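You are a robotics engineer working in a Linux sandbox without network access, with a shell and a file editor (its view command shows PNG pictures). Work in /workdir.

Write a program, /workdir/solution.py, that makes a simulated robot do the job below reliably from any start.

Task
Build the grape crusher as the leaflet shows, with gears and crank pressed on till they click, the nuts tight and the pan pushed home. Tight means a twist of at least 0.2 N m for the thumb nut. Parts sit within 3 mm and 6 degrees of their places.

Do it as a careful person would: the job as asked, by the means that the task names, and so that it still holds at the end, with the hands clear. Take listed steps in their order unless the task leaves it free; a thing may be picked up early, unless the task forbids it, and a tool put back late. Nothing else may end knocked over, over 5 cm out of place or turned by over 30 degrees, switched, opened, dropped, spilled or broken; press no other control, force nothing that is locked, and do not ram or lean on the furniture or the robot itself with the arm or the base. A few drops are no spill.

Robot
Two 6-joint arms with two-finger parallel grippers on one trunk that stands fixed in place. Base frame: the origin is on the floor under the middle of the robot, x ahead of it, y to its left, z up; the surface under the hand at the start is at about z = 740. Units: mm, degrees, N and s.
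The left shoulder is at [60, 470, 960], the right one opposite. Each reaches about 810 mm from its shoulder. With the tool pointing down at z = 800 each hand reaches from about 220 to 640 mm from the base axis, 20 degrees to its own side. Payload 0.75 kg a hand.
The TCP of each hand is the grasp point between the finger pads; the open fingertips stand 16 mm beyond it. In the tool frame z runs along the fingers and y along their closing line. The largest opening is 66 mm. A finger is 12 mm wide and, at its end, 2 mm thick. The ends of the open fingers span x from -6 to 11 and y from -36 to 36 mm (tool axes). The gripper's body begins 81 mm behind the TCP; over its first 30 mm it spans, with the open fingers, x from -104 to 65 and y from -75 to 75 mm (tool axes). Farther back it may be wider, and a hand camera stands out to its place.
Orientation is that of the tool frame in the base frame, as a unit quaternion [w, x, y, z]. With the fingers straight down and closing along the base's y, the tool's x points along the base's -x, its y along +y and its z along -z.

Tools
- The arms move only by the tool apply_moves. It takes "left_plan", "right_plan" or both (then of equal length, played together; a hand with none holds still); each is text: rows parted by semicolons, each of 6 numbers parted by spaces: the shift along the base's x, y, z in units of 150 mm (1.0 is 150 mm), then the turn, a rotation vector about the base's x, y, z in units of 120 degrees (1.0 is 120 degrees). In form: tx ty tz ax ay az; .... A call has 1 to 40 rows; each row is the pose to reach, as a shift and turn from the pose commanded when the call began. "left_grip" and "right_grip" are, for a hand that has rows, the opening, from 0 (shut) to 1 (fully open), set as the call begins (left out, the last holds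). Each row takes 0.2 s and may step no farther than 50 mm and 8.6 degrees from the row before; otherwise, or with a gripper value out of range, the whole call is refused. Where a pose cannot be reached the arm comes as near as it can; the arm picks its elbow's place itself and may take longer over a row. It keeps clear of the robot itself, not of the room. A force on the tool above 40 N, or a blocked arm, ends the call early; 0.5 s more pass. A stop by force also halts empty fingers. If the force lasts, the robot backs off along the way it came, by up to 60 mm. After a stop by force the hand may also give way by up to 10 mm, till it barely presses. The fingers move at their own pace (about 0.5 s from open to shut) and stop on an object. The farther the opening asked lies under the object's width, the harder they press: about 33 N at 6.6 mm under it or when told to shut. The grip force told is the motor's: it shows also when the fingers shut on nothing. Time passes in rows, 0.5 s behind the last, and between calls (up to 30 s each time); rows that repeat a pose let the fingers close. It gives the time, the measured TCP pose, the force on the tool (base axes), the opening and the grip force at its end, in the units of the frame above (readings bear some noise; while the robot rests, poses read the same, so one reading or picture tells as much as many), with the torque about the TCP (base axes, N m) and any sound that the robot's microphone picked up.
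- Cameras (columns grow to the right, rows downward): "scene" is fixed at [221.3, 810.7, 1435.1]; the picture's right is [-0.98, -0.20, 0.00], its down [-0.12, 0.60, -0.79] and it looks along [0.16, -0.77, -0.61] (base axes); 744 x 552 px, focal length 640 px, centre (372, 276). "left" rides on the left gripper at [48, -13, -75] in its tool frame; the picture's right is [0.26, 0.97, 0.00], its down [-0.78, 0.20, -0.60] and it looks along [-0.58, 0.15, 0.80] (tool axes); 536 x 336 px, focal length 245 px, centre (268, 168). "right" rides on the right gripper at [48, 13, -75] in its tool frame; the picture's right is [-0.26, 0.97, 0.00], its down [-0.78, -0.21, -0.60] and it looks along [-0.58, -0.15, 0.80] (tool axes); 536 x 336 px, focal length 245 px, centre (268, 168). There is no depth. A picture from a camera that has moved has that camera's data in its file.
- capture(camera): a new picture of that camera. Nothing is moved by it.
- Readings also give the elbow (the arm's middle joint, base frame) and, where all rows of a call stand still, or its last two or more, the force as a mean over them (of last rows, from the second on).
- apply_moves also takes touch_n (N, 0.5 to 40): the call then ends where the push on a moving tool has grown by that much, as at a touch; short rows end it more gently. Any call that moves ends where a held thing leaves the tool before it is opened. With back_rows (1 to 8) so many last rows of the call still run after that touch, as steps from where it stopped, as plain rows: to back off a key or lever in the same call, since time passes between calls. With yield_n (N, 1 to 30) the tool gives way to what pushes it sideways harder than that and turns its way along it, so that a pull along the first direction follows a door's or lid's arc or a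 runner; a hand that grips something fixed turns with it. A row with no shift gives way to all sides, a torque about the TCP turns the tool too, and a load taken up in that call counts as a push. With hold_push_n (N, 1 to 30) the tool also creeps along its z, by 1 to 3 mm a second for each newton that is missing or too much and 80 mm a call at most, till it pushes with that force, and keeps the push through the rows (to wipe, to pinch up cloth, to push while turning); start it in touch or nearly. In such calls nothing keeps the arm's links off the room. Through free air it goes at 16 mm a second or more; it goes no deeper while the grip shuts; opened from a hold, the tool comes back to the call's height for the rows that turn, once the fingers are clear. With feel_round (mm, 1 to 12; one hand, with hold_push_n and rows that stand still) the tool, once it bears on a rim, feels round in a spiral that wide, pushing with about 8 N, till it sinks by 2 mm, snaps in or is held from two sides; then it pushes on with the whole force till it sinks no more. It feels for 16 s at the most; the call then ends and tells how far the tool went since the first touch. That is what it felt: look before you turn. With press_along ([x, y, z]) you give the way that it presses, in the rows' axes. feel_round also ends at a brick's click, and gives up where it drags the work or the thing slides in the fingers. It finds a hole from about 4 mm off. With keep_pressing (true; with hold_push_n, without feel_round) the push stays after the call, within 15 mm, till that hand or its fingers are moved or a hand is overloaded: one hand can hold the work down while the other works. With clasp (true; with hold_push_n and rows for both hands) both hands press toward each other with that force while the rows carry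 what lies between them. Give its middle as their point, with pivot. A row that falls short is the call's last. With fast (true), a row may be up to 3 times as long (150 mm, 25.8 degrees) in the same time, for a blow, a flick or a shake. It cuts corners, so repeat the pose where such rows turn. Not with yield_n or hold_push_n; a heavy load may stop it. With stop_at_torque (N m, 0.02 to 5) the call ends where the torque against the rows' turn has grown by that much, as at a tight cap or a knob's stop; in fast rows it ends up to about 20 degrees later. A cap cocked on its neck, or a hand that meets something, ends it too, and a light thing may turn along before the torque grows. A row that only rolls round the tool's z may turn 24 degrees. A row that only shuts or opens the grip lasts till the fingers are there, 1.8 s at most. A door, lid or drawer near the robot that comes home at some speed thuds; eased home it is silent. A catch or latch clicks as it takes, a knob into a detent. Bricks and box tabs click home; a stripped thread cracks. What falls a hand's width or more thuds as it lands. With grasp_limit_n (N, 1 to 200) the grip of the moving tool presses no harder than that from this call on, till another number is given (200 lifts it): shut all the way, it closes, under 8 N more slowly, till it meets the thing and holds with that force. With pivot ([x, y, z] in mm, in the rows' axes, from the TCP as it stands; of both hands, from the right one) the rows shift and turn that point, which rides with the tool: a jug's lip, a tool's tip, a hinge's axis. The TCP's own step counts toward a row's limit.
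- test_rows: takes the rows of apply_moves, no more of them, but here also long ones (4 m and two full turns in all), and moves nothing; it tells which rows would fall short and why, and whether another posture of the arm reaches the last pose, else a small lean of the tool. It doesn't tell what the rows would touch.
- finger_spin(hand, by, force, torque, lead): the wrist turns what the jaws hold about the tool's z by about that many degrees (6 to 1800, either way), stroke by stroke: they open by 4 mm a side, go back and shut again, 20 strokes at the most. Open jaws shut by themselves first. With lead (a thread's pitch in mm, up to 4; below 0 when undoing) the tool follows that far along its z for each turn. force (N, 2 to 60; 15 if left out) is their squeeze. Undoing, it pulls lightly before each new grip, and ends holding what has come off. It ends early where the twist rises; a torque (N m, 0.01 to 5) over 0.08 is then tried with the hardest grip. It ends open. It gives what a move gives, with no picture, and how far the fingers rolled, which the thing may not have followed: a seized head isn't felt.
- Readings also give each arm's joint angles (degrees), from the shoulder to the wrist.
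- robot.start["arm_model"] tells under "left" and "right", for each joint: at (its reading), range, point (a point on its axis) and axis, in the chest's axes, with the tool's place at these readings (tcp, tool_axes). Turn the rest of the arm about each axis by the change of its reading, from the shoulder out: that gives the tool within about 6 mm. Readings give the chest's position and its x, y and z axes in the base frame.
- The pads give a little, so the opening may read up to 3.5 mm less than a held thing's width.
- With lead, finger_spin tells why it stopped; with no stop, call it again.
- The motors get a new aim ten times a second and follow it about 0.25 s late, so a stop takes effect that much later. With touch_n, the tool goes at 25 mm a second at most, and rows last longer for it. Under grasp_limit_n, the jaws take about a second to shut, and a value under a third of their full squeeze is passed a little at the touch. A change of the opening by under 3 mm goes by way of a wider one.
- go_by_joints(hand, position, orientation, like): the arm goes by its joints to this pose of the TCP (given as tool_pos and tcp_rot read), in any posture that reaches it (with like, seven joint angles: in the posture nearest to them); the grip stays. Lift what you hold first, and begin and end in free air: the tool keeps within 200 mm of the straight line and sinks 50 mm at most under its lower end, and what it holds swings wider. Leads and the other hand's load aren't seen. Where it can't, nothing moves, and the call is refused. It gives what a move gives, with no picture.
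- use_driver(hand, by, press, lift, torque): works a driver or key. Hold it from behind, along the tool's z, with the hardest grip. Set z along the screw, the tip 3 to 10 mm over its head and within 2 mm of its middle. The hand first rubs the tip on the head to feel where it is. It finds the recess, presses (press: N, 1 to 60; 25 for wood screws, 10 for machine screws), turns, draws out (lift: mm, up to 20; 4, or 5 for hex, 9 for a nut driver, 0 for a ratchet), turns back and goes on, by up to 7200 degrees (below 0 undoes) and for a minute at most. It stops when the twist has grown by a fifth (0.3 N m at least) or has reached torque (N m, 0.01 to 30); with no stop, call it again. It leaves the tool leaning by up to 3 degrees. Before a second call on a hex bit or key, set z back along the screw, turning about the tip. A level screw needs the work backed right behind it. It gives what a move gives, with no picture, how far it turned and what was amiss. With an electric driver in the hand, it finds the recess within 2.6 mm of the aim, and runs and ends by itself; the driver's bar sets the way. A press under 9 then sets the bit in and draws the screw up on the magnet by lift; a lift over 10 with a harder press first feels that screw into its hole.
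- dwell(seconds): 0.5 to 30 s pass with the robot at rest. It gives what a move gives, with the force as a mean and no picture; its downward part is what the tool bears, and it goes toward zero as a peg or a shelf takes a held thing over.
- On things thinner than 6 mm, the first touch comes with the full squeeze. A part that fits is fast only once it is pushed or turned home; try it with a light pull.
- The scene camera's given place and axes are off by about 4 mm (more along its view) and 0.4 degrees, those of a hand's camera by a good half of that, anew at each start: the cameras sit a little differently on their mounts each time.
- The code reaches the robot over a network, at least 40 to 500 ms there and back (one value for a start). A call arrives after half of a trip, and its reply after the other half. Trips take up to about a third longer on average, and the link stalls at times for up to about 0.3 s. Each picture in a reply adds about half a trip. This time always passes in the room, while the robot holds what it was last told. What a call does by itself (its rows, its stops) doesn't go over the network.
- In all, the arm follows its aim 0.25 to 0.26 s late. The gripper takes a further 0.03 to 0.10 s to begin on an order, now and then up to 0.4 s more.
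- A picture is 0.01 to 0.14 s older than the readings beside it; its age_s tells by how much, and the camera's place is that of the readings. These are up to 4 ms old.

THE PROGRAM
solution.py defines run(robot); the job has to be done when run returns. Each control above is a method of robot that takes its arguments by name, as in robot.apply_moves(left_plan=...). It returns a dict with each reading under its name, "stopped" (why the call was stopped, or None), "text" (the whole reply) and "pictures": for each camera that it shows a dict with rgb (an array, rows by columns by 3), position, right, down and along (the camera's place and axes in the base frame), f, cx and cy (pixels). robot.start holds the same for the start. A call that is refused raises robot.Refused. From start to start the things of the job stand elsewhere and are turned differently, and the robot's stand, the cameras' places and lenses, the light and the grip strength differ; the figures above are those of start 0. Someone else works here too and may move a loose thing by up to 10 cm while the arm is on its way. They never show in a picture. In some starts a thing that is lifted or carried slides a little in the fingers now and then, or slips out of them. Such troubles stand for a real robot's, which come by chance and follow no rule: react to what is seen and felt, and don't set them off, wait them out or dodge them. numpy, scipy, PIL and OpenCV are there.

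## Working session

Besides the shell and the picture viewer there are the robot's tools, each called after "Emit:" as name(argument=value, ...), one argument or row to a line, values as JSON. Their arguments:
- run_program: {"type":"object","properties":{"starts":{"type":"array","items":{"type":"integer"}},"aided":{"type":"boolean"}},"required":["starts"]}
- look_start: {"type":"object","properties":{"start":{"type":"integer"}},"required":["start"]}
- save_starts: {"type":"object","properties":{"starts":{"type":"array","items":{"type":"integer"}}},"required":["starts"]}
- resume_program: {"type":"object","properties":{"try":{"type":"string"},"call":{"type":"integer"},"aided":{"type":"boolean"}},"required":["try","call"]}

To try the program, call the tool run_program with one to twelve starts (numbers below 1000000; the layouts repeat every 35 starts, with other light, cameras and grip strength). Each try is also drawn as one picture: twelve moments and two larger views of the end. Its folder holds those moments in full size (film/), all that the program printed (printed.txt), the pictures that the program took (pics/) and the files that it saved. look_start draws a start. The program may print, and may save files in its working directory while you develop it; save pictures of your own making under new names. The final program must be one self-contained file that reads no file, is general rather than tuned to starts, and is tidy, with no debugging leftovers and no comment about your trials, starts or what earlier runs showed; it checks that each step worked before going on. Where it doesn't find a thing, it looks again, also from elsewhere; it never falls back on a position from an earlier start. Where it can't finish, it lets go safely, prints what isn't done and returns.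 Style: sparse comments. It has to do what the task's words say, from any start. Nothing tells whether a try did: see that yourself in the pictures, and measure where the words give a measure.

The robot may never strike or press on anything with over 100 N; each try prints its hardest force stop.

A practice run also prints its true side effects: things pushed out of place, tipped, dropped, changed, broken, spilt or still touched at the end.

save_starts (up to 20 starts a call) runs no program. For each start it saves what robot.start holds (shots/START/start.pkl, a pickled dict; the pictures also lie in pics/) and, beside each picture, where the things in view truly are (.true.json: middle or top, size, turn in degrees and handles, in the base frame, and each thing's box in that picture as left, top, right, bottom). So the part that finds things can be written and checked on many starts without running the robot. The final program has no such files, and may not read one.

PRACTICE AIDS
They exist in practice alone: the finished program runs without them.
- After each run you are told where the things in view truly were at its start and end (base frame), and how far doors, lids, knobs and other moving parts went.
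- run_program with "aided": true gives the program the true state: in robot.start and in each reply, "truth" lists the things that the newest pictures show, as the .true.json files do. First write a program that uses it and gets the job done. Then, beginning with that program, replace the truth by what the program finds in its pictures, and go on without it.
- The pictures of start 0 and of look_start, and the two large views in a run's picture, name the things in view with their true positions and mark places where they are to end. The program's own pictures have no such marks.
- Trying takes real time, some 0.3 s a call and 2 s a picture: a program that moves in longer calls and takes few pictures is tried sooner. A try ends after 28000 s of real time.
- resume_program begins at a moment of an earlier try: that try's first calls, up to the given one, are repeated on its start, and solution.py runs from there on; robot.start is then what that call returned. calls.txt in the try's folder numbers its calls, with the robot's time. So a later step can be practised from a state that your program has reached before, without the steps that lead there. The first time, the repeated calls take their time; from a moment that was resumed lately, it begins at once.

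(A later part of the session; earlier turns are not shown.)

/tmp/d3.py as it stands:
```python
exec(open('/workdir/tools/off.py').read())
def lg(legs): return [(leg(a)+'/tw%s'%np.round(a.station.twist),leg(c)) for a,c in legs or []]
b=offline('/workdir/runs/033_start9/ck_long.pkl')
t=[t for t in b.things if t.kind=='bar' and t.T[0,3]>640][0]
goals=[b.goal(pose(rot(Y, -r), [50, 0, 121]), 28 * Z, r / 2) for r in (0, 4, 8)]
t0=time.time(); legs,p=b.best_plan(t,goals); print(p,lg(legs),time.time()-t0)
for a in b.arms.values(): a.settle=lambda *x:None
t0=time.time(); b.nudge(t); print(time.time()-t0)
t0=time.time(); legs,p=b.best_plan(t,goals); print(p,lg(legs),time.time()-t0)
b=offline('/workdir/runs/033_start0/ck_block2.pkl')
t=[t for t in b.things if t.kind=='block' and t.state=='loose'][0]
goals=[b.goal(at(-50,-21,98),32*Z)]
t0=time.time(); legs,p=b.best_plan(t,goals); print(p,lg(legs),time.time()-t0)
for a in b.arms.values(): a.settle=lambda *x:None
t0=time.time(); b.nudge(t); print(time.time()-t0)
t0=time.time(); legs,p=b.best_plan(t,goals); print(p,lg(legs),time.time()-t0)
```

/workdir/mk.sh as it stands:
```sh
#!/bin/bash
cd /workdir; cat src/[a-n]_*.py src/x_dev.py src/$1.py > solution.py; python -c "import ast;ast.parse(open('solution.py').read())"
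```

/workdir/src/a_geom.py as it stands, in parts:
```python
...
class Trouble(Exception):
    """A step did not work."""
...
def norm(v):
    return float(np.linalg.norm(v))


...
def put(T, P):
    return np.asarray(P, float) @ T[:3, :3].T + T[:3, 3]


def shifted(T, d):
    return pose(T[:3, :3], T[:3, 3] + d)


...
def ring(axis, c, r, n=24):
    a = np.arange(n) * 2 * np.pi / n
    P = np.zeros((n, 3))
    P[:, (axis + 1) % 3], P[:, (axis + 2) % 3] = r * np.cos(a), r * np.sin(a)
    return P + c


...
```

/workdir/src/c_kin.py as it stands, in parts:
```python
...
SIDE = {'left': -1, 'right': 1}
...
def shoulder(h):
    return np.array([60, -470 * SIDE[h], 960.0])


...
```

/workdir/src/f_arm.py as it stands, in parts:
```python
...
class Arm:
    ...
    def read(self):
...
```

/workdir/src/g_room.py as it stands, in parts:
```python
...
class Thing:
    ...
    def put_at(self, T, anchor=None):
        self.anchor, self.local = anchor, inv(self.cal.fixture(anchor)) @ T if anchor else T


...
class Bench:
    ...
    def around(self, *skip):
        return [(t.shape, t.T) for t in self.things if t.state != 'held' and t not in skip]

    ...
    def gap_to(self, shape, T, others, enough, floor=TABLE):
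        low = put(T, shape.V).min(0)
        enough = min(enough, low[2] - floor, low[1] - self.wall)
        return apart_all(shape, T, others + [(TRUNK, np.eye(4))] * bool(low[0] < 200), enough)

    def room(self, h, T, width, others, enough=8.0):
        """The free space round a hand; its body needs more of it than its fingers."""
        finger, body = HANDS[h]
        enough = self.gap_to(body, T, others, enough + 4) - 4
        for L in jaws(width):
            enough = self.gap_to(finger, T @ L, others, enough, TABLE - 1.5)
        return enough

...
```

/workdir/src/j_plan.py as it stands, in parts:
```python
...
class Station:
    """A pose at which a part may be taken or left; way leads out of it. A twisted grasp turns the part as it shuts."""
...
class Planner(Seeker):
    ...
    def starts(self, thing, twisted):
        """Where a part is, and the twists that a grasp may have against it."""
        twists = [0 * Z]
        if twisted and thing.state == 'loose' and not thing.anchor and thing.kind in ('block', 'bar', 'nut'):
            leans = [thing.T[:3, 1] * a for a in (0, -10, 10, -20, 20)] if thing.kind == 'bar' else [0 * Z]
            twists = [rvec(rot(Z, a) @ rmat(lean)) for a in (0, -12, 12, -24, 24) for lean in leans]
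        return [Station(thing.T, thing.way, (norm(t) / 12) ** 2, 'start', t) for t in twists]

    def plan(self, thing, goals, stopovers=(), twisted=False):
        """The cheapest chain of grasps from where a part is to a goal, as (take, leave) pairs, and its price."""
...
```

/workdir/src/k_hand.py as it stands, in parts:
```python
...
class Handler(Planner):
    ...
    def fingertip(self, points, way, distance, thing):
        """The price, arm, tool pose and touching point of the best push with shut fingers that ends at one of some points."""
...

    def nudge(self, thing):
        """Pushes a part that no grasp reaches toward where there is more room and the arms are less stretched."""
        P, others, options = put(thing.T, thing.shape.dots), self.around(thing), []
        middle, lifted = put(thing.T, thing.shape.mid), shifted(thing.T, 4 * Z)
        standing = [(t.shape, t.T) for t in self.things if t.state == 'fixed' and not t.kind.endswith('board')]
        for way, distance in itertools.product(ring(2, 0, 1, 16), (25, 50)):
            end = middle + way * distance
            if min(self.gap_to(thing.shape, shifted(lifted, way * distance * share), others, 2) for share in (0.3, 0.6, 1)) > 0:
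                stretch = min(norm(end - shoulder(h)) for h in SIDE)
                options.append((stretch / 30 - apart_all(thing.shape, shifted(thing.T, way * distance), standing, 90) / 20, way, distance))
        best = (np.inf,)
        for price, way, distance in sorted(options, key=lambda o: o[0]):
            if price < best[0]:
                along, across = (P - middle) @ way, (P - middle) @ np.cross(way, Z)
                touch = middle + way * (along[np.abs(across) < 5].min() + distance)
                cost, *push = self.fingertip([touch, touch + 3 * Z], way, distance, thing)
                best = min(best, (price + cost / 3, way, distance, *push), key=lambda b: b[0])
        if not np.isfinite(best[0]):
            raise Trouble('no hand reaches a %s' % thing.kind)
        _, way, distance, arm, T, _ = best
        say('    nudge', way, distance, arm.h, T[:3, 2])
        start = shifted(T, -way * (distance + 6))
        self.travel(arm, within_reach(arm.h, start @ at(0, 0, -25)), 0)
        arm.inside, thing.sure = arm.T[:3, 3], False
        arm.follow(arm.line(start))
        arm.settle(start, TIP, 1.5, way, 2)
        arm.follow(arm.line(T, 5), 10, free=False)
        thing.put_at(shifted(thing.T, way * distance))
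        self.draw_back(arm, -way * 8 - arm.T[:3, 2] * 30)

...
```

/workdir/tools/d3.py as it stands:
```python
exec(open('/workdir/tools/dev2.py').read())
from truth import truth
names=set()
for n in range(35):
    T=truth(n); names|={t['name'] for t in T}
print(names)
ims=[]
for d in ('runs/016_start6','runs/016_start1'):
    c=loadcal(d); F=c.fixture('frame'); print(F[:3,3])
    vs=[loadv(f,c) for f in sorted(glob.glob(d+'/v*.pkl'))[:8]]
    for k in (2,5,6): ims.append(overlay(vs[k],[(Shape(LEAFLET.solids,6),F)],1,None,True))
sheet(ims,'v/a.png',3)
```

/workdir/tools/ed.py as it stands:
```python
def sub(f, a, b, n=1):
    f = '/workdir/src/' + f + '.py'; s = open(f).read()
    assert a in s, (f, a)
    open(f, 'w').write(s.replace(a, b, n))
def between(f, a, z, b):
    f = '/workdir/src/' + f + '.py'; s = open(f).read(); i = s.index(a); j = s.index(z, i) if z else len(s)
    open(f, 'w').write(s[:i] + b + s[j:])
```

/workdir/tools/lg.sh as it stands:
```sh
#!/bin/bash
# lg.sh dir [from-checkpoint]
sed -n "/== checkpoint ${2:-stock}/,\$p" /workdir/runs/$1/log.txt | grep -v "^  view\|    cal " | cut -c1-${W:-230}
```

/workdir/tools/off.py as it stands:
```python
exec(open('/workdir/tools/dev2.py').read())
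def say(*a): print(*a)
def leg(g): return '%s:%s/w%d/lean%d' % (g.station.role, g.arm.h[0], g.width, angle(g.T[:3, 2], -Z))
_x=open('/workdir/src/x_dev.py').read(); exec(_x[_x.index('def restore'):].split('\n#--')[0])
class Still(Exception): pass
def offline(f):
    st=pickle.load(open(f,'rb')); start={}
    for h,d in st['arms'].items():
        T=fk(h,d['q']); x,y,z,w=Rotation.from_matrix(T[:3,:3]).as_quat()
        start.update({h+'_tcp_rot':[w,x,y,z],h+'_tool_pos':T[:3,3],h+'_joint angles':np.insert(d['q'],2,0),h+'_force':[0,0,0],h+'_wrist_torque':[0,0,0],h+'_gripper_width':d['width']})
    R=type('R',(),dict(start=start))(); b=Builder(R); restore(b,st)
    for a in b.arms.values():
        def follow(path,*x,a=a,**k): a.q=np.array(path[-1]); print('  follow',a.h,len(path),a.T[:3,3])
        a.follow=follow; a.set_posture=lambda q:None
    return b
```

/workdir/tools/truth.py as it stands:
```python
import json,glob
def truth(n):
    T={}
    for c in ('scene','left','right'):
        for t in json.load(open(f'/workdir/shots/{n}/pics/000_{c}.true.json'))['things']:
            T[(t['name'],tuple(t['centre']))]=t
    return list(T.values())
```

```bash
cd /workdir; cat > /tmp/e3.py <<'P'
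exec(open('/workdir/tools/ed.py').read())
sub('g_room', "TABLE - 1.5)", "TABLE - 2)")
sub('j_plan', "for a in (0, -12, 12, -24, 24) for lean in leans]", "for a in (0, -12, 12, -24, 24, -33, 33) for lean in leans]")
between('k_hand', "    def nudge(self, thing):", "        if not np.isfinite(best[0]):\n            raise Trouble('no hand reaches", '''    def nudge(self, thing):
        """Pushes a part that no grasp reaches to where one does, or else toward the arms."""
        T, others, options, best = thing.T, self.around(thing), [], (np.inf,)
        middle = put(T, thing.shape.mid)
        P = put(T, thing.shape.dots) - middle
        for way, distance in itertools.product(ring(2, 0, 1, 16), (25, 50)):
            if min(self.gap_to(thing.shape, shifted(T, 4 * Z + way * distance * share), others, 2) for share in (0.3, 0.6, 1)) > 0:
                thing.put_at(shifted(T, way * distance))
                price = min(self.plan(thing, [Station(thing.T, 25 * Z)], (), True)[1], 25)
                options.append((price + min(norm(middle + way * distance - shoulder(h)) for h in SIDE) / 20, way, distance))
        thing.put_at(T)
        for price, way, distance in sorted(options, key=lambda o: o[0]):
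            if price < best[0]:
                touch = middle + way * ((P @ way)[np.abs(P @ np.cross(way, Z)) < 5].min() + distance)
                cost, *push = self.fingertip([touch, touch + 3 * Z], way, distance, thing)
                best = min(best, (price + cost / 3, way, distance, *push), key=lambda b: b[0])
''')
P
python /tmp/e3.py; timeout 500 python /tmp/d3.py
```

```text
10.996633529663086 [('start:r/w14/lean41/tw[  0. -20.  -0.]', 'table:r/w14/lean36'), ('table:r/w14/lean42/tw[0. 0. 0.]', 'goal:r/w14/lean42')] 3.0180723667144775
    nudge [ 0.38 -0.92  0.  ] 50 right [ 0.48  0.13 -0.87]
  follow right 3 [ 621.61 -143.1   785.7 ]
  follow right 3 [ 633.68 -139.86  764.05]
  follow right 12 [ 655.11 -191.6   764.05]
  follow right 4 [ 637.56 -188.09  790.03]
6.702510356903076
6.265869617462158 [('start:r/w14/lean37/tw[ -1. -10. -12.]', 'goal:r/w14/lean36')] 0.1368236541748047
13.834969520568848 [('start:l/w18/lean48/tw[ 0.  0. 24.]', 'table:l/w18/lean48'), ('table:r/w18/lean0/tw[0. 0. 0.]', 'goal:r/w18/lean0')] 1.8664708137512207
    nudge [0. 1. 0.] 50 left [ 0.38 -0.66 -0.64]
  follow right 1 [ 231.42 -501.06 1036.45]
  follow left 1 [609.86  65.87 779.22]
  follow left 3 [619.44  49.29 763.15]
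  follow left 12 [619.44 105.29 763.15]
  follow left 3 [607.95 117.19 782.43]
1.3649520874023438
5.921341419219971 [('start:l/w27/lean36/tw[  0.   0. -12.]', 'table:l/w27/lean36'), ('table:r/w18/lean0/tw[0. 0. 0.]', 'goal:r/w18/lean0')] 2.751939535140991
```

```bash
cd /workdir; ./mk.sh t8; echo "ONE_NUT=True; LIMIT=1500" >> solution.py; python - <<'P'
import ast,builtins
src=open('/workdir/solution.py').read(); t=ast.parse(src)
names={n.id for n in ast.walk(t) if isinstance(n,ast.Name) and isinstance(n.ctx,ast.Load)}
bound={n.id for n in ast.walk(t) if isinstance(n,ast.Name) and not isinstance(n.ctx,ast.Load)}|{n.name for n in ast.walk(t) if isinstance(n,(ast.FunctionDef,ast.ClassDef))}|{a.arg for n in ast.walk(t) if isinstance(n,ast.arguments) for a in n.args+[x for x in (n.vararg,n.kwarg) if x]}|{(a.asname or a.name).split('.')[0] for n in ast.walk(t) if isinstance(n,(ast.Import,ast.ImportFrom)) for a in n.names}|{n.name for n in ast.walk(t) if isinstance(n,ast.ExceptHandler)}
print(names-bound-set(dir(builtins)))
P
grep -n "self.lift(\|see_hold(\|let_go(\|\.inside" src/[f-m]_*.py | cut -c1-170
```

```text
{'AFTER', 'STATE'}
src/f_arm.py:26:        self.held, self.inside, self.adrift, self.worn = None, None, False, False
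src/k_hand.py:56:        self.lift(arm)
src/k_hand.py:61:        arm.inside = T[:3, 3] + thing.way
src/k_hand.py:84:        giver.held = taker.inside = None
src/k_hand.py:90:        thing, T = arm.held, within_reach(arm.h, pose(arm.T[:3, :3], arm.inside))
src/k_hand.py:93:            self.let_go(arm, arm.T @ arm.hold, thing.anchor)
src/k_hand.py:95:        arm.inside = None
src/k_hand.py:97:    def see_hold(self, arm, view, play=0.25):
src/k_hand.py:116:        if not self.see_hold(arm, self.snap(arm), play):
src/k_hand.py:120:    def let_go(self, arm, T, anchor=None):
src/k_hand.py:130:        arm.inside = None
src/k_hand.py:140:        arm.inside = arm.T[:3, 3]
src/k_hand.py:143:        self.let_go(arm, self.laid(thing.shape, leave.part[:3, :3], put(arm.T @ arm.hold, thing.shape.mid)))
src/k_hand.py:186:        arm.inside, thing.sure = arm.T[:3, 3], False
src/k_hand.py:225:            if arm.inside is not None and arm.held:
src/k_hand.py:226:                self.lift(arm)
src/k_hand.py:227:            elif arm.inside is not None:
src/l_fit.py:26:        return self.frame_in(view, [(arm.held.shape, arm.T @ arm.hold)]) if self.see_hold(arm, view) else None
src/l_fit.py:45:            arm.inside = arm.T[:3, 3]
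src/l_fit.py:109:        T, arm.inside = seen @ inv(F) @ T, arm.T[:3, 3]
src/l_fit.py:132:        self.let_go(arm, self.frame.T @ local, 'frame')
src/m_build.py:56:        F, arm.inside, now = self.frame_in(self.snap(arm)), arm.T[:3, 3], azimuths[middle]
src/m_build.py:134:            self.let_go(arm, self.frame.T @ at(-60, 0, 31), 'frame')
```

Emit:
run_program(
  starts=[0,1,2,5,7,9,12,13,14,17,28,32],
  aided=true,
)

```text
start 0: the program ran to its end; ended at 306 s after 175 calls; force stops 0; side effects: crusher pan is still touched; picture: runs/034_start0/film.png
truly, at the start (base frame, mm): mash pan middle [348.0, 315.0, 773.0], turned 81.0 degrees; bearing block middle [623.0, 59.0, 748.0], turned 89.0 degrees; bearing block middle [349.0, -38.0, 748.0], turned 29.0 degrees; bearing block middle [442.0, 83.0, 748.0], turned -59.0 degrees; bearing block middle [472.0, 389.0, 748.0], turned -45.0 degrees; short shaft roller middle [434.0, -255.0, 776.0], turned -86.0 degrees; long shaft roller middle [428.0, -326.0, 776.0], turned -86.0 degrees; clamp bar middle [443.0, -521.0, 749.0], turned 176.0 degrees; clamp bar middle [664.0, -437.0, 747.0], turned -94.0 degrees; hopper middle [601.0, 258.0, 775.0], turned -15.0 degrees; gear middle [490.0, -388.0, 795.0], turned -86.0 degrees; gear middle [494.0, -452.0, 795.0], turned -86.0 degrees; crank middle [366.0, 153.0, 798.0], turned -90.0 degrees; thumb nut middle [304.0, -232.0, 748.0], turned -22.0 degrees; thumb nut middle [560.0, -285.0, 759.0], turned -61.0 degrees; thumb nut middle [315.0, -414.0, 748.0], turned 32.0 degrees
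truly, at the end (base frame, mm): mash pan middle [406.0, -49.0, 774.0], turned -90.0 degrees; bearing block middle [623.0, 59.0, 748.0], turned 89.0 degrees; bearing block middle [516.0, -607.0, 748.0], turned -90.0 degrees; bearing block middle [442.0, 83.0, 748.0], turned -59.0 degrees; bearing block middle [472.0, 389.0, 748.0], turned -45.0 degrees; short shaft roller middle [434.0, -255.0, 776.0], turned -86.0 degrees; long shaft roller middle [428.0, -326.0, 776.0], turned -86.0 degrees; clamp bar middle [443.0, -521.0, 749.0], turned 176.0 degrees; clamp bar middle [664.0, -437.0, 747.0], turned -94.0 degrees; hopper middle [601.0, 258.0, 775.0], turned -15.0 degrees; gear middle [490.0, -388.0, 795.0], turned -86.0 degrees; gear middle [494.0, -452.0, 795.0], turned -86.0 degrees; crank middle [366.0, 153.0, 798.0], turned -90.0 degrees; thumb nut middle [304.0, -232.0, 748.0], turned -22.0 degrees; thumb nut middle [560.0, -285.0, 759.0], turned -61.0 degrees; thumb nut middle [315.0, -414.0, 748.0], turned 32.0 degrees

start 1: the program ran to its end; ended at 326 s after 205 calls; force stops 0; side effects: crusher pan is still touched; picture: runs/034_start1/film.png
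truly, at the start (base frame, mm): mash pan middle [360.0, 218.0, 773.0], turned 62.0 degrees; bearing block middle [385.0, -182.0, 748.0], turned -125.0 degrees; bearing block middle [485.0, -16.0, 749.0], turned -16.0 degrees; bearing block middle [370.0, -103.0, 748.0], turned -151.0 degrees; bearing block middle [512.0, 282.0, 754.0], turned 90.0 degrees; short shaft roller middle [468.0, -344.0, 776.0], turned -92.0 degrees; long shaft roller middle [456.0, -413.0, 776.0], turned -92.0 degrees; clamp bar middle [442.0, -275.0, 749.0], turned -178.0 degrees; clamp bar middle [665.0, -358.0, 749.0], turned 86.0 degrees; hopper middle [561.0, 136.0, 776.0], turned 7.0 degrees; gear middle [512.0, -481.0, 795.0], turned -92.0 degrees; gear middle [510.0, -545.0, 795.0], turned -92.0 degrees; crank middle [382.0, 52.0, 798.0], turned -90.0 degrees; thumb nut middle [306.0, -510.0, 748.0], turned -43.0 degrees; thumb nut middle [311.0, -571.0, 748.0], turned 134.0 degrees; thumb nut middle [589.0, -495.0, 759.0], turned -79.0 degrees
truly, at the end (base frame, mm): mash pan middle [457.0, -149.0, 774.0], turned -90.0 degrees; bearing block middle [485.0, -687.0, 748.0], turned -150.0 degrees; bearing block middle [485.0, -16.0, 749.0], turned -16.0 degrees; bearing block middle [371.0, -29.0, 748.0], turned -60.0 degrees; bearing block middle [512.0, 282.0, 754.0], turned 90.0 degrees; long shaft roller middle [456.0, -413.0, 776.0], turned -92.0 degrees; clamp bar middle [442.0, -275.0, 749.0], turned -178.0 degrees; clamp bar middle [665.0, -358.0, 749.0], turned 86.0 degrees; hopper middle [561.0, 136.0, 776.0], turned 7.0 degrees; gear middle [512.0, -481.0, 795.0], turned -92.0 degrees; gear middle [510.0, -545.0, 795.0], turned -92.0 degrees; crank middle [382.0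, 52.0, 798.0], turned -90.0 degrees; thumb nut middle [306.0, -510.0, 748.0], turned -43.0 degrees; thumb nut middle [311.0, -571.0, 748.0], turned 134.0 degrees; thumb nut middle [589.0, -495.0, 759.0], turned -79.0 degrees; crusher frame middle [515.0, -150.0, 811.0], turned -90.0 degrees

start 2: the program ran to its end; ended at 271 s after 159 calls; force stops 0; side effects: crusher pan is still touched; picture: runs/034_start2/film.png
truly, at the start (base frame, mm): mash pan middle [364.0, 336.0, 773.0], turned -26.0 degrees; bearing block middle [429.0, 167.0, 759.0], turned 164.0 degrees; bearing block middle [303.0, -18.0, 748.0], turned -22.0 degrees; bearing block middle [274.0, 121.0, 757.0], turned -37.0 degrees; bearing block middle [274.0, 51.0, 748.0], turned 111.0 degrees; short shaft roller middle [404.0, -244.0, 776.0], turned -90.0 degrees; long shaft roller middle [394.0, -314.0, 776.0], turned -90.0 degrees; clamp bar middle [638.0, -359.0, 750.0], turned -179.0 degrees; clamp bar middle [477.0, -497.0, 749.0], turned 173.0 degrees; hopper middle [518.0, 241.0, 776.0], turned -91.0 degrees; gear middle [452.0, -380.0, 795.0], turned -90.0 degrees; gear middle [452.0, -444.0, 795.0], turned -90.0 degrees; crank middle [357.0, 156.0, 798.0], turned -91.0 degrees; thumb nut middle [561.0, -218.0, 759.0], turned 95.0 degrees; thumb nut middle [300.0, -255.0, 759.0], turned -29.0 degrees; thumb nut middle [271.0, -162.0, 748.0], turned 140.0 degrees
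truly, at the end (base frame, mm): mash pan middle [408.0, -49.0, 773.0], turned -91.0 degrees; bearing block middle [429.0, 167.0, 759.0], turned 164.0 degrees; bearing block middle [582.0, 407.0, 748.0], turned -150.0 degrees; bearing block middle [274.0, 121.0, 757.0], turned -37.0 degrees; bearing block middle [274.0, 51.0, 748.0], turned 111.0 degrees; short shaft roller middle [404.0, -244.0, 776.0], turned -90.0 degrees; long shaft roller middle [394.0, -314.0, 776.0], turned -90.0 degrees; clamp bar middle [638.0, -359.0, 750.0], turned -179.0 degrees; clamp bar middle [477.0, -497.0, 749.0], turned 173.0 degrees; hopper middle [518.0, 241.0, 776.0], turned -91.0 degrees; gear middle [452.0, -380.0, 795.0], turned -90.0 degrees; gear middle [452.0, -444.0, 795.0], turned -90.0 degrees; crank middle [357.0, 156.0, 798.0], turned -91.0 degrees; thumb nut middle [561.0, -218.0, 759.0], turned 95.0 degrees; thumb nut middle [300.0, -255.0, 759.0], turned -29.0 degrees; thumb nut middle [271.0, -162.0, 748.0], turned 140.0 degrees

start 5: the program ran to its end; ended at 245 s after 163 calls; force stops 0; side effects: crusher pan is still touched; picture: runs/034_start5/film.png
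truly, at the start (base frame, mm): mash pan middle [390.0, 346.0, 773.0], turned 101.0 degrees; bearing block middle [541.0, 32.0, 748.0], turned -150.0 degrees; bearing block middle [298.0, 164.0, 748.0], turned 94.0 degrees; bearing block middle [480.0, 96.0, 759.0], turned 144.0 degrees; bearing block middle [362.0, 158.0, 759.0], turned 88.0 degrees; short shaft roller middle [455.0, -294.0, 776.0], turned -90.0 degrees; long shaft roller middle [445.0, -364.0, 776.0], turned -90.0 degrees; clamp bar middle [536.0, -541.0, 747.0], turned -177.0 degrees; clamp bar middle [622.0, -465.0, 760.0], turned 8.0 degrees; hopper middle [600.0, 237.0, 776.0], turned 21.0 degrees; gear middle [503.0, -430.0, 795.0], turned -90.0 degrees; gear middle [503.0, -494.0, 795.0], turned -90.0 degrees; crank middle [407.0, 135.0, 798.0], turned -94.0 degrees; thumb nut middle [667.0, -371.0, 748.0], turned -169.0 degrees; thumb nut middle [572.0, -399.0, 759.0], turned -128.0 degrees; thumb nut middle [558.0, -344.0, 759.0], turned 156.0 degrees
truly, at the end (base frame, mm): mash pan middle [410.0, -100.0, 775.0], turned -90.0 degrees; bearing block middle [541.0, 32.0, 748.0], turned -150.0 degrees; bearing block middle [298.0, 164.0, 748.0], turned 94.0 degrees; bearing block middle [480.0, 96.0, 759.0], turned 144.0 degrees; bearing block middle [362.0, 158.0, 759.0], turned 88.0 degrees; short shaft roller middle [455.0, -294.0, 776.0], turned -90.0 degrees; long shaft roller middle [445.0, -364.0, 776.0], turned -90.0 degrees; clamp bar middle [536.0, -541.0, 747.0], turned -177.0 degrees; clamp bar middle [622.0, -465.0, 760.0], turned 8.0 degrees; hopper middle [600.0, 237.0, 776.0], turned 21.0 degrees; gear middle [503.0, -430.0, 795.0], turned -90.0 degrees; gear middle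 [503.0, -494.0, 795.0], turned -90.0 degrees; crank middle [407.0, 135.0, 798.0], turned -94.0 degrees; thumb nut middle [667.0, -371.0, 748.0], turned -169.0 degrees; thumb nut middle [572.0, -399.0, 759.0], turned -128.0 degrees; thumb nut middle [558.0, -344.0, 759.0], turned 156.0 degrees

start 7: the program ran to its end; ended at 295 s after 195 calls; force stops 0; side effects: crusher pan is still touched; picture: runs/034_start7/film.png
truly, at the start (base frame, mm): mash pan middle [385.0, 368.0, 770.0], turned -47.0 degrees; bearing block middle [464.0, 69.0, 752.0], turned 50.0 degrees; bearing block middle [352.0, -88.0, 748.0], turned -138.0 degrees; bearing block middle [524.0, 43.0, 748.0], turned 139.0 degrees; bearing block middle [306.0, -110.0, 748.0], turned -24.0 degrees; short shaft roller middle [454.0, -294.0, 776.0], turned -90.0 degrees; long shaft roller middle [444.0, -364.0, 776.0], turned -90.0 degrees; clamp bar middle [495.0, -226.0, 749.0], turned -179.0 degrees; clamp bar middle [675.0, -432.0, 749.0], turned 95.0 degrees; hopper middle [618.0, 263.0, 776.0], turned -67.0 degrees; gear middle [502.0, -430.0, 795.0], turned -90.0 degrees; gear middle [503.0, -494.0, 795.0], turned -90.0 degrees; crank middle [459.0, 125.0, 798.0], turned -84.0 degrees; thumb nut middle [488.0, -532.0, 751.0], turned 179.0 degrees; thumb nut middle [367.0, -237.0, 748.0], turned -127.0 degrees; thumb nut middle [584.0, -533.0, 751.0], turned 137.0 degrees
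truly, at the end (base frame, mm): mash pan middle [411.0, -102.0, 773.0], turned -90.0 degrees; bearing block middle [464.0, 69.0, 752.0], turned 50.0 degrees; bearing block middle [588.0, -319.0, 759.0], turned -30.0 degrees; bearing block middle [524.0, 43.0, 748.0], turned 139.0 degrees; bearing block middle [306.0, -110.0, 748.0], turned -24.0 degrees; short shaft roller middle [454.0, -294.0, 776.0], turned -90.0 degrees; long shaft roller middle [444.0, -364.0, 776.0], turned -90.0 degrees; clamp bar middle [495.0, -226.0, 749.0], turned -179.0 degrees; clamp bar middle [675.0, -432.0, 749.0], turned 95.0 degrees; hopper middle [618.0, 263.0, 776.0], turned -67.0 degrees; gear middle [503.0, -430.0, 795.0], turned -90.0 degrees; gear middle [503.0, -494.0, 795.0], turned -90.0 degrees; crank middle [459.0, 125.0, 798.0], turned -84.0 degrees; thumb nut middle [488.0, -532.0, 751.0], turned 179.0 degrees; thumb nut middle [367.0, -237.0, 748.0], turned -127.0 degrees; thumb nut middle [584.0, -533.0, 751.0], turned 137.0 degrees

start 9: the program ran to its end; ended at 897 s after 465 calls; force stops 0; side effects: crusher red gear is still touched; picture: runs/034_start9/film.png
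truly, at the start (base frame, mm): mash pan middle [363.0, 454.0, 773.0], turned -3.0 degrees; bearing block middle [291.0, 40.0, 748.0], turned -92.0 degrees; bearing block middle [398.0, -54.0, 748.0], turned -119.0 degrees; bearing block middle [373.0, 136.0, 748.0], turned 26.0 degrees; bearing block middle [533.0, 130.0, 748.0], turned -22.0 degrees; short shaft roller middle [454.0, -194.0, 776.0], turned -90.0 degrees; long shaft roller middle [444.0, -264.0, 776.0], turned -90.0 degrees; clamp bar middle [649.0, -172.0, 749.0], turned -90.0 degrees; clamp bar middle [559.0, -468.0, 749.0], turned -20.0 degrees; hopper middle [587.0, 362.0, 776.0], turned -103.0 degrees; gear middle [502.0, -330.0, 795.0], turned -90.0 degrees; gear middle [502.0, -394.0, 795.0], turned -90.0 degrees; crank middle [413.0, 254.0, 798.0], turned -97.0 degrees; thumb nut middle [697.0, -256.0, 748.0], turned 110.0 degrees; thumb nut middle [316.0, -375.0, 748.0], turned 0.0 degrees; thumb nut middle [301.0, -188.0, 748.0], turned -58.0 degrees
truly, at the end (base frame, mm): mash pan middle [510.0, -1.0, 772.0], turned -90.0 degrees; bearing block middle [478.0, 21.0, 836.0], turned 90.0 degrees; bearing block middle [578.0, -21.0, 836.0], turned 90.0 degrees; bearing block middle [578.0, 21.0, 836.0], turned -90.0 degrees; short shaft roller middle [523.0, 21.0, 841.0], turned -90.0 degrees; long shaft roller middle [513.0, -21.0, 841.0], turned -90.0 degrees; clamp bar middle [578.0, 0.0, 856.0], turned -90.0 degrees; clamp bar middle [479.0, 0.0, 856.0], turned 90.0 degrees; hopper middle [587.0, 362.0, 776.0], turned -103.0 degrees; gear middle [463.0, 22.0, 841.0], turned -90.0 degrees; gear middle [477.0, -393.0, 798.0], turned -90.0 degrees; crank middle [413.0, 254.0,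 798.0], turned -97.0 degrees; thumb nut middle [697.0, -256.0, 748.0], turned 110.0 degrees; thumb nut middle [316.0, -375.0, 748.0], turned 0.0 degrees; thumb nut middle [301.0, -188.0, 748.0], turned -58.0 degrees; thumb nut middle [479.0, -331.0, 759.0], turned -65.0 degrees

start 12: the program ran to its end; ended at 148 s after 65 calls; force stops 0; side effects: none; picture: runs/034_start12/film.png
truly, at the start (base frame, mm): mash pan middle [429.0, 474.0, 768.0], turned 141.0 degrees; bearing block middle [614.0, 129.0, 748.0], turned 106.0 degrees; bearing block middle [495.0, 240.0, 759.0], turned -117.0 degrees; bearing block middle [337.0, -30.0, 748.0], turned 44.0 degrees; bearing block middle [358.0, 133.0, 748.0], turned 59.0 degrees; short shaft roller middle [469.0, -211.0, 776.0], turned -88.0 degrees; long shaft roller middle [461.0, -282.0, 776.0], turned -88.0 degrees; clamp bar middle [376.0, -493.0, 749.0], turned -163.0 degrees; clamp bar middle [697.0, -229.0, 749.0], turned -95.0 degrees; hopper middle [637.0, 340.0, 776.0], turned -71.0 degrees; gear middle [521.0, -346.0, 795.0], turned -88.0 degrees; gear middle [523.0, -410.0, 795.0], turned -88.0 degrees; crank middle [434.0, 210.0, 798.0], turned -89.0 degrees; thumb nut middle [615.0, -301.0, 759.0], turned 81.0 degrees; thumb nut middle [643.0, -443.0, 752.0], turned 16.0 degrees; thumb nut middle [382.0, -409.0, 759.0], turned -164.0 degrees
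truly, at the end (base frame, mm): mash pan middle [429.0, 474.0, 768.0], turned 141.0 degrees; bearing block middle [614.0, 129.0, 748.0], turned 106.0 degrees; bearing block middle [495.0, 240.0, 759.0], turned -117.0 degrees; bearing block middle [569.0, -520.0, 748.0], turned -134.0 degrees; bearing block middle [358.0, 133.0, 748.0], turned 59.0 degrees; short shaft roller middle [469.0, -211.0, 776.0], turned -88.0 degrees; long shaft roller middle [461.0, -282.0, 776.0], turned -88.0 degrees; clamp bar middle [376.0, -493.0, 749.0], turned -163.0 degrees; clamp bar middle [697.0, -229.0, 749.0], turned -95.0 degrees; hopper middle [637.0, 340.0, 776.0], turned -71.0 degrees; gear middle [521.0, -346.0, 795.0], turned -88.0 degrees; gear middle [523.0, -410.0, 795.0], turned -88.0 degrees; crank middle [434.0, 210.0, 798.0], turned -89.0 degrees; thumb nut middle [615.0, -301.0, 759.0], turned 81.0 degrees; thumb nut middle [643.0, -443.0, 752.0], turned 16.0 degrees; thumb nut middle [382.0, -409.0, 759.0], turned -164.0 degrees

start 13: the program ran to its end; ended at 243 s after 164 calls; force stops 0; side effects: crusher pan is still touched; picture: runs/034_start13/film.png
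truly, at the start (base frame, mm): mash pan middle [393.0, 330.0, 773.0], turned -19.0 degrees; bearing block middle [482.0, 184.0, 759.0], turned -106.0 degrees; bearing block middle [621.0, 41.0, 748.0], turned 179.0 degrees; bearing block middle [334.0, 209.0, 748.0], turned 6.0 degrees; bearing block middle [492.0, 116.0, 749.0], turned 43.0 degrees; short shaft roller middle [487.0, -243.0, 776.0], turned -91.0 degrees; long shaft roller middle [476.0, -313.0, 776.0], turned -91.0 degrees; clamp bar middle [591.0, -311.0, 760.0], turned 89.0 degrees; clamp bar middle [506.0, -541.0, 749.0], turned -15.0 degrees; hopper middle [620.0, 357.0, 776.0], turned -6.0 degrees; gear middle [532.0, -380.0, 795.0], turned -91.0 degrees; gear middle [530.0, -444.0, 795.0], turned -91.0 degrees; crank middle [426.0, 184.0, 798.0], turned -97.0 degrees; thumb nut middle [586.0, -489.0, 752.0], turned -8.0 degrees; thumb nut middle [306.0, -190.0, 748.0], turned -63.0 degrees; thumb nut middle [307.0, -453.0, 748.0], turned 134.0 degrees
truly, at the end (base frame, mm): mash pan middle [459.0, -50.0, 775.0], turned -90.0 degrees; bearing block middle [482.0, 184.0, 759.0], turned -106.0 degrees; bearing block middle [621.0, 41.0, 748.0], turned 179.0 degrees; bearing block middle [334.0, 209.0, 748.0], turned 6.0 degrees; bearing block middle [492.0, 116.0, 749.0], turned 43.0 degrees; short shaft roller middle [487.0, -243.0, 776.0], turned -91.0 degrees; long shaft roller middle [476.0, -313.0, 776.0], turned -91.0 degrees; clamp bar middle [591.0, -311.0, 760.0], turned 89.0 degrees; clamp bar middle [506.0, -541.0, 749.0], turned -15.0 degrees; hopper middle [620.0, 357.0, 776.0], turned -6.0 degrees; gear middle [532.0, -380.0, 795.0], turned -91.0 degrees; gear middle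 [530.0, -444.0, 795.0], turned -91.0 degrees; crank middle [426.0, 184.0, 798.0], turned -97.0 degrees; thumb nut middle [586.0, -489.0, 752.0], turned -8.0 degrees; thumb nut middle [306.0, -190.0, 748.0], turned -63.0 degrees; thumb nut middle [307.0, -453.0, 748.0], turned 134.0 degrees

start 14: the program did not end by itself; ended at 129 s after 56 calls; force stops 0; side effects: crusher pan is still touched; picture: runs/034_start14/film.png
truly, at the start (base frame, mm): mash pan middle [410.0, 359.0, 773.0], turned -89.0 degrees; bearing block middle [444.0, 443.0, 748.0], turned -16.0 degrees; bearing block middle [348.0, 112.0, 748.0], turned -169.0 degrees; bearing block middle [596.0, 209.0, 759.0], turned -98.0 degrees; bearing block middle [406.0, 111.0, 748.0], turned -1.0 degrees; short shaft roller middle [467.0, -220.0, 776.0], turned -91.0 degrees; long shaft roller middle [456.0, -289.0, 776.0], turned -91.0 degrees; clamp bar middle [589.0, -320.0, 760.0], turned -91.0 degrees; clamp bar middle [693.0, -300.0, 750.0], turned 155.0 degrees; hopper middle [653.0, 336.0, 774.0], turned 148.0 degrees; gear middle [513.0, -356.0, 795.0], turned -91.0 degrees; gear middle [512.0, -420.0, 795.0], turned -91.0 degrees; crank middle [410.0, 192.0, 798.0], turned -89.0 degrees; thumb nut middle [321.0, -257.0, 748.0], turned 90.0 degrees; thumb nut middle [304.0, -316.0, 748.0], turned 81.0 degrees; thumb nut middle [336.0, -465.0, 748.0], turned 31.0 degrees
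truly, at the end (base frame, mm): mash pan middle [407.0, 1.0, 775.0], turned -90.0 degrees; bearing block middle [444.0, 443.0, 748.0], turned -16.0 degrees; bearing block middle [596.0, 209.0, 759.0], turned -98.0 degrees; short shaft roller middle [467.0, -220.0, 776.0], turned -91.0 degrees; long shaft roller middle [456.0, -289.0, 776.0], turned -91.0 degrees; clamp bar middle [589.0, -320.0, 760.0], turned -91.0 degrees; clamp bar middle [693.0, -300.0, 750.0], turned 155.0 degrees; hopper middle [653.0, 336.0, 774.0], turned 148.0 degrees; gear middle [513.0, -356.0, 795.0], turned -91.0 degrees; gear middle [512.0, -420.0, 795.0], turned -91.0 degrees; crank middle [410.0, 192.0, 798.0], turned -89.0 degrees; thumb nut middle [321.0, -257.0, 748.0], turned 90.0 degrees; thumb nut middle [304.0, -316.0, 748.0], turned 81.0 degrees; thumb nut middle [336.0, -465.0, 748.0], turned 31.0 degrees; thumb nut middle [572.0, -463.0, 751.0], turned -18.0 degrees; crusher frame middle [515.0, 0.0, 811.0], turned -90.0 degrees

start 17: the program ran to its end; ended at 362 s after 161 calls; force stops 0; side effects: crusher pan is still touched; picture: runs/034_start17/film.png
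truly, at the start (base frame, mm): mash pan middle [436.0, 328.0, 773.0], turned 125.0 degrees; bearing block middle [360.0, 23.0, 748.0], turned 170.0 degrees; bearing block middle [516.0, 148.0, 748.0], turned 0.0 degrees; bearing block middle [343.0, 174.0, 759.0], turned 57.0 degrees; bearing block middle [430.0, 468.0, 748.0], turned 42.0 degrees; short shaft roller middle [454.0, -194.0, 776.0], turned -90.0 degrees; long shaft roller middle [444.0, -264.0, 776.0], turned -90.0 degrees; clamp bar middle [578.0, -292.0, 760.0], turned -90.0 degrees; clamp bar middle [620.0, -292.0, 760.0], turned -90.0 degrees; hopper middle [619.0, 295.0, 776.0], turned 179.0 degrees; gear middle [503.0, -330.0, 795.0], turned -90.0 degrees; gear middle [503.0, -394.0, 795.0], turned -90.0 degrees; crank middle [416.0, 203.0, 798.0], turned -90.0 degrees; thumb nut middle [310.0, -170.0, 748.0], turned -15.0 degrees; thumb nut middle [690.0, -319.0, 748.0], turned 53.0 degrees; thumb nut middle [299.0, -228.0, 748.0], turned 47.0 degrees
truly, at the end (base frame, mm): mash pan middle [412.0, 1.0, 773.0], turned -90.0 degrees; bearing block middle [566.0, 461.0, 748.0], turned 75.0 degrees; bearing block middle [516.0, 148.0, 748.0], turned 0.0 degrees; bearing block middle [343.0, 174.0, 759.0], turned 57.0 degrees; bearing block middle [430.0, 468.0, 748.0], turned 42.0 degrees; short shaft roller middle [454.0, -194.0, 776.0], turned -90.0 degrees; long shaft roller middle [444.0, -264.0, 776.0], turned -90.0 degrees; clamp bar middle [578.0, -292.0, 760.0], turned -90.0 degrees; clamp bar middle [620.0, -292.0, 760.0], turned -90.0 degrees; hopper middle [619.0, 295.0, 776.0], turned 179.0 degrees; gear middle [503.0, -330.0, 795.0], turned -90.0 degrees; gear middle [503.0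, -394.0, 795.0], turned -90.0 degrees; crank middle [416.0, 203.0, 798.0], turned -90.0 degrees; thumb nut middle [690.0, -319.0, 748.0], turned 53.0 degrees; thumb nut middle [299.0, -228.0, 748.0], turned 47.0 degrees; thumb nut middle [557.0, -450.0, 748.0], turned -136.0 degrees

start 28: the program crashed; ended at 62 s after 33 calls; force stops 0; side effects: none; picture: runs/034_start28/film.png
truly, at the start (base frame, mm): mash pan middle [317.0, 462.0, 773.0], turned -165.0 degrees; bearing block middle [623.0, 239.0, 748.0], turned 165.0 degrees; bearing block middle [277.0, 254.0, 759.0], turned 51.0 degrees; bearing block middle [615.0, 385.0, 748.0], turned 35.0 degrees; bearing block middle [346.0, 152.0, 748.0], turned -43.0 degrees; short shaft roller middle [405.0, -144.0, 776.0], turned -90.0 degrees; long shaft roller middle [395.0, -214.0, 776.0], turned -90.0 degrees; clamp bar middle [473.0, -382.0, 750.0], turned -180.0 degrees; clamp bar middle [657.0, -258.0, 749.0], turned -125.0 degrees; hopper middle [483.0, 327.0, 776.0], turned -97.0 degrees; gear middle [453.0, -280.0, 795.0], turned -90.0 degrees; gear middle [453.0, -344.0, 795.0], turned -90.0 degrees; crank middle [335.0, 268.0, 798.0], turned -98.0 degrees; thumb nut middle [548.0, -200.0, 759.0], turned -178.0 degrees; thumb nut middle [383.0, -443.0, 748.0], turned -172.0 degrees; thumb nut middle [280.0, -286.0, 751.0], turned 64.0 degrees
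truly, at the end (base frame, mm): mash pan middle [317.0, 462.0, 773.0], turned -165.0 degrees; bearing block middle [623.0, 239.0, 748.0], turned 165.0 degrees; bearing block middle [277.0, 254.0, 759.0], turned 51.0 degrees; bearing block middle [615.0, 385.0, 748.0], turned 35.0 degrees; bearing block middle [346.0, 152.0, 748.0], turned -43.0 degrees; short shaft roller middle [405.0, -144.0, 776.0], turned -90.0 degrees; long shaft roller middle [395.0, -214.0, 776.0], turned -90.0 degrees; clamp bar middle [473.0, -382.0, 750.0], turned -180.0 degrees; clamp bar middle [657.0, -258.0, 749.0], turned -125.0 degrees; hopper middle [483.0, 327.0, 776.0], turned -97.0 degrees; gear middle [453.0, -280.0, 795.0], turned -90.0 degrees; gear middle [453.0, -344.0, 795.0], turned -90.0 degrees; crank middle [335.0, 268.0, 798.0], turned -98.0 degrees; thumb nut middle [548.0, -200.0, 759.0], turned -178.0 degrees; thumb nut middle [323.0, -408.0, 748.0], turned 31.0 degrees; thumb nut middle [383.0, -443.0, 748.0], turned -172.0 degrees
Traceback (most recent call last):
  File "solution.py", line 2418, in run
    b.take_stock()
    ~~~~~~~~~~~~^^
  File "solution.py", line 1490, in take_stock
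    self.begin()
    ~~~~~~~~~~^^
  File "solution.py", line 1214, in begin
    self.survey(self.views)
    ~~~~~~~~~~~^^^^^^^^^^^^
  File "solution.py", line 1268, in survey
    self.travel(arm, T[k], None if arm.held else 66)
    ~~~~~~~~~~~^^^^^^^^^^^^^^^^^^^^^^^^^^^^^^^^^^^^^
  File "solution.py", line 1051, in travel
    self.park(self.other(arm))
    ~~~~~~~~~^^^^^^^^^^^^^^^^^
  File "solution.py", line 1047, in park
    self.route(arm, PARKED)
    ~~~~~~~~~~^^^^^^^^^^^^^
  File "solution.py", line 1101, in route
    raise Trouble('the %s arm finds no free way' % arm.h)
<run_path>.Trouble: the right arm finds no free way

start 32: the program ran to its end; ended at 262 s after 169 calls; force stops 0; side effects: crusher pan is still touched; picture: runs/034_start32/film.png
truly, at the start (base frame, mm): mash pan middle [385.0, 410.0, 773.0], turned 91.0 degrees; bearing block middle [665.0, 239.0, 748.0], turned -15.0 degrees; bearing block middle [300.0, 141.0, 748.0], turned -23.0 degrees; bearing block middle [384.0, 45.0, 748.0], turned 77.0 degrees; bearing block middle [373.0, 136.0, 748.0], turned 150.0 degrees; short shaft roller middle [463.0, -193.0, 776.0], turned -85.0 degrees; long shaft roller middle [460.0, -264.0, 776.0], turned -85.0 degrees; clamp bar middle [530.0, -461.0, 749.0], turned -178.0 degrees; clamp bar middle [685.0, -320.0, 747.0], turned -84.0 degrees; hopper middle [572.0, 248.0, 776.0], turned 94.0 degrees; gear middle [524.0, -324.0, 795.0], turned -85.0 degrees; gear middle [529.0, -388.0, 795.0], turned -85.0 degrees; crank middle [416.0, 203.0, 798.0], turned -90.0 degrees; thumb nut middle [378.0, -332.0, 759.0], turned -57.0 degrees; thumb nut middle [531.0, -356.0, 759.0], turned -26.0 degrees; thumb nut middle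 [587.0, -379.0, 759.0], turned -112.0 degrees
truly, at the end (base frame, mm): mash pan middle [456.0, 0.0, 774.0], turned -90.0 degrees; bearing block middle [665.0, 239.0, 748.0], turned -15.0 degrees; bearing block middle [595.0, 459.0, 748.0], turned -46.0 degrees; short shaft roller middle [463.0, -193.0, 776.0], turned -85.0 degrees; long shaft roller middle [460.0, -264.0, 776.0], turned -85.0 degrees; clamp bar middle [530.0, -461.0, 749.0], turned -178.0 degrees; clamp bar middle [685.0, -320.0, 747.0], turned -84.0 degrees; hopper middle [572.0, 248.0, 776.0], turned 94.0 degrees; gear middle [524.0, -324.0, 795.0], turned -85.0 degrees; gear middle [529.0, -388.0, 795.0], turned -85.0 degrees; crank middle [416.0, 203.0, 798.0], turned -90.0 degrees; thumb nut middle [378.0, -332.0, 759.0], turned -57.0 degrees; thumb nut middle [531.0, -356.0, 759.0], turned -26.0 degrees; thumb nut middle [587.0, -379.0, 759.0], turned -112.0 degrees; thumb nut middle [314.0, -221.0, 748.0], turned 175.0 degrees; crusher frame middle [515.0, 0.0, 811.0], turned -90.0 degrees
```

```bash
cd /workdir; cat > tools/sm.sh <<'P'
#!/bin/bash
# sm.sh NNN : one line of steps per start, then its troubles
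for d in /workdir/runs/$1_start*; do echo -n "${d##*_}: "; grep -h "== checkpoint" $d/log.txt | awk '{printf "%s@%d ", $3, $7}'; echo; grep -h "TROUBLE\|GAVE\|CRASH\|TIME UP" $d/log.txt | cut -c1-${W:-110} | uniq -c | sed 's/^ */    /'; done
P
chmod +x tools/sm.sh; tools/sm.sh 034; W=150 tools/lg.sh 034_start5 | head -22
```

```text
start0: stock@120 
    6 CRASH Traceback (most recent call last):
    1 GAVE UP pan
start1: stock@97 
    6 CRASH Traceback (most recent call last):
    1 GAVE UP pan
start12: stock@90 
    6 TROUBLE pan the right arm finds no free way
    1 GAVE UP pan
start13: stock@73 
    6 CRASH Traceback (most recent call last):
    1 GAVE UP pan
start14: stock@83 
start17: stock@145 
    1 TROUBLE pan the fingers did not close on a pan as they should
    5 CRASH Traceback (most recent call last):
    1 GAVE UP pan
start2: stock@108 
    1 TROUBLE pan the left arm was stopped on its way: stopped in row 9 (left hand): the held thing left the tool; t
    1 TROUBLE pan a pan has gone astray
    1 TROUBLE pan the left arm was stopped on its way: stopped in row 15 (left hand): the held thing left the tool; 
    1 TROUBLE pan a pan has gone astray
    2 CRASH Traceback (most recent call last):
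    1 GAVE UP pan
start28: 
start32: stock@79 
    6 CRASH Traceback (most recent call last):
    1 GAVE UP pan
start5: stock@82 
    6 CRASH Traceback (most recent call last):
    1 GAVE UP pan
start7: stock@72 
    6 CRASH Traceback (most recent call last):
    1 GAVE UP pan
start9: stock@97 pan@268 block0@421 block1@487 block2@538 block3@582 short@630 long@666 bar0@765 bar1@828 yellow@880 
    1 CRASH Traceback (most recent call last):
    6 TROUBLE red no grasp gets a red gear to its place
    1 GAVE UP red
== checkpoint stock call 40 t 82.60
  inspect ('pan',) [372.63 345.1  771.09] -> pan [373.4  344.57 771.17] [ 0.03 -0.    1.  ] 0.78 0.84 
  best_plan pan loose [373.4  344.57 771.17] 3.75 [('start:l/w16/l11', 'table:l/w16/l9'), ('table:r/w2/l0', 'goal:r/w2/l1')] 
  close_on pan width 17.60 of 16 miss [-0.07  0.23 -1.03] 
  best_plan pan held [371.69 343.9  771.62] 3.73 [('start:l/w16/l9', 'table:l/w16/l10'), ('table:r/w2/l0', 'goal:r/w2/l1')] 
  set_down done t 137.00 
  best_plan pan loose [377.36  21.32 760.95] 0.71 [('start:r/w2/l0', 'goal:r/w2/l1')] 
  close_on pan width 2.30 of 2 miss [0.66 0.77 0.18] 
  best_plan pan held [376.64  20.51 760.34] 0.21 [('start:r/w2/l0', 'goal:r/w2/l1')] 
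    peck from [  0.08  -0.04  -0.02 -48.64   0.01  -0.44] aside [ 0.  0. -0.]
    frame [ 0.31  0.14 -0.16  0.51  1.98  0.31]
CRASH Traceback (most recent call last):
  File "solution.py", line 2428, in run
    step(); break
    ~~~~^^
  File "solution.py", line 2236, in put_pan
    self.seat(arm, local, 50 * X, X, 46, 4)
    ~~~~~~~~~^^^^^^^^^^^^^^^^^^^^^^^^^^^^^^
  File "solution.py", line 2030, in seat
    say('    peck to', miss, 'left', float(left), 'seen', off, arm.force, truth(self, arm.held.kind))
                                                                          ~~~~~^^^^^^^^^^^^^^^^^^^^^
  File "solution.py", line 2407, in truth
```

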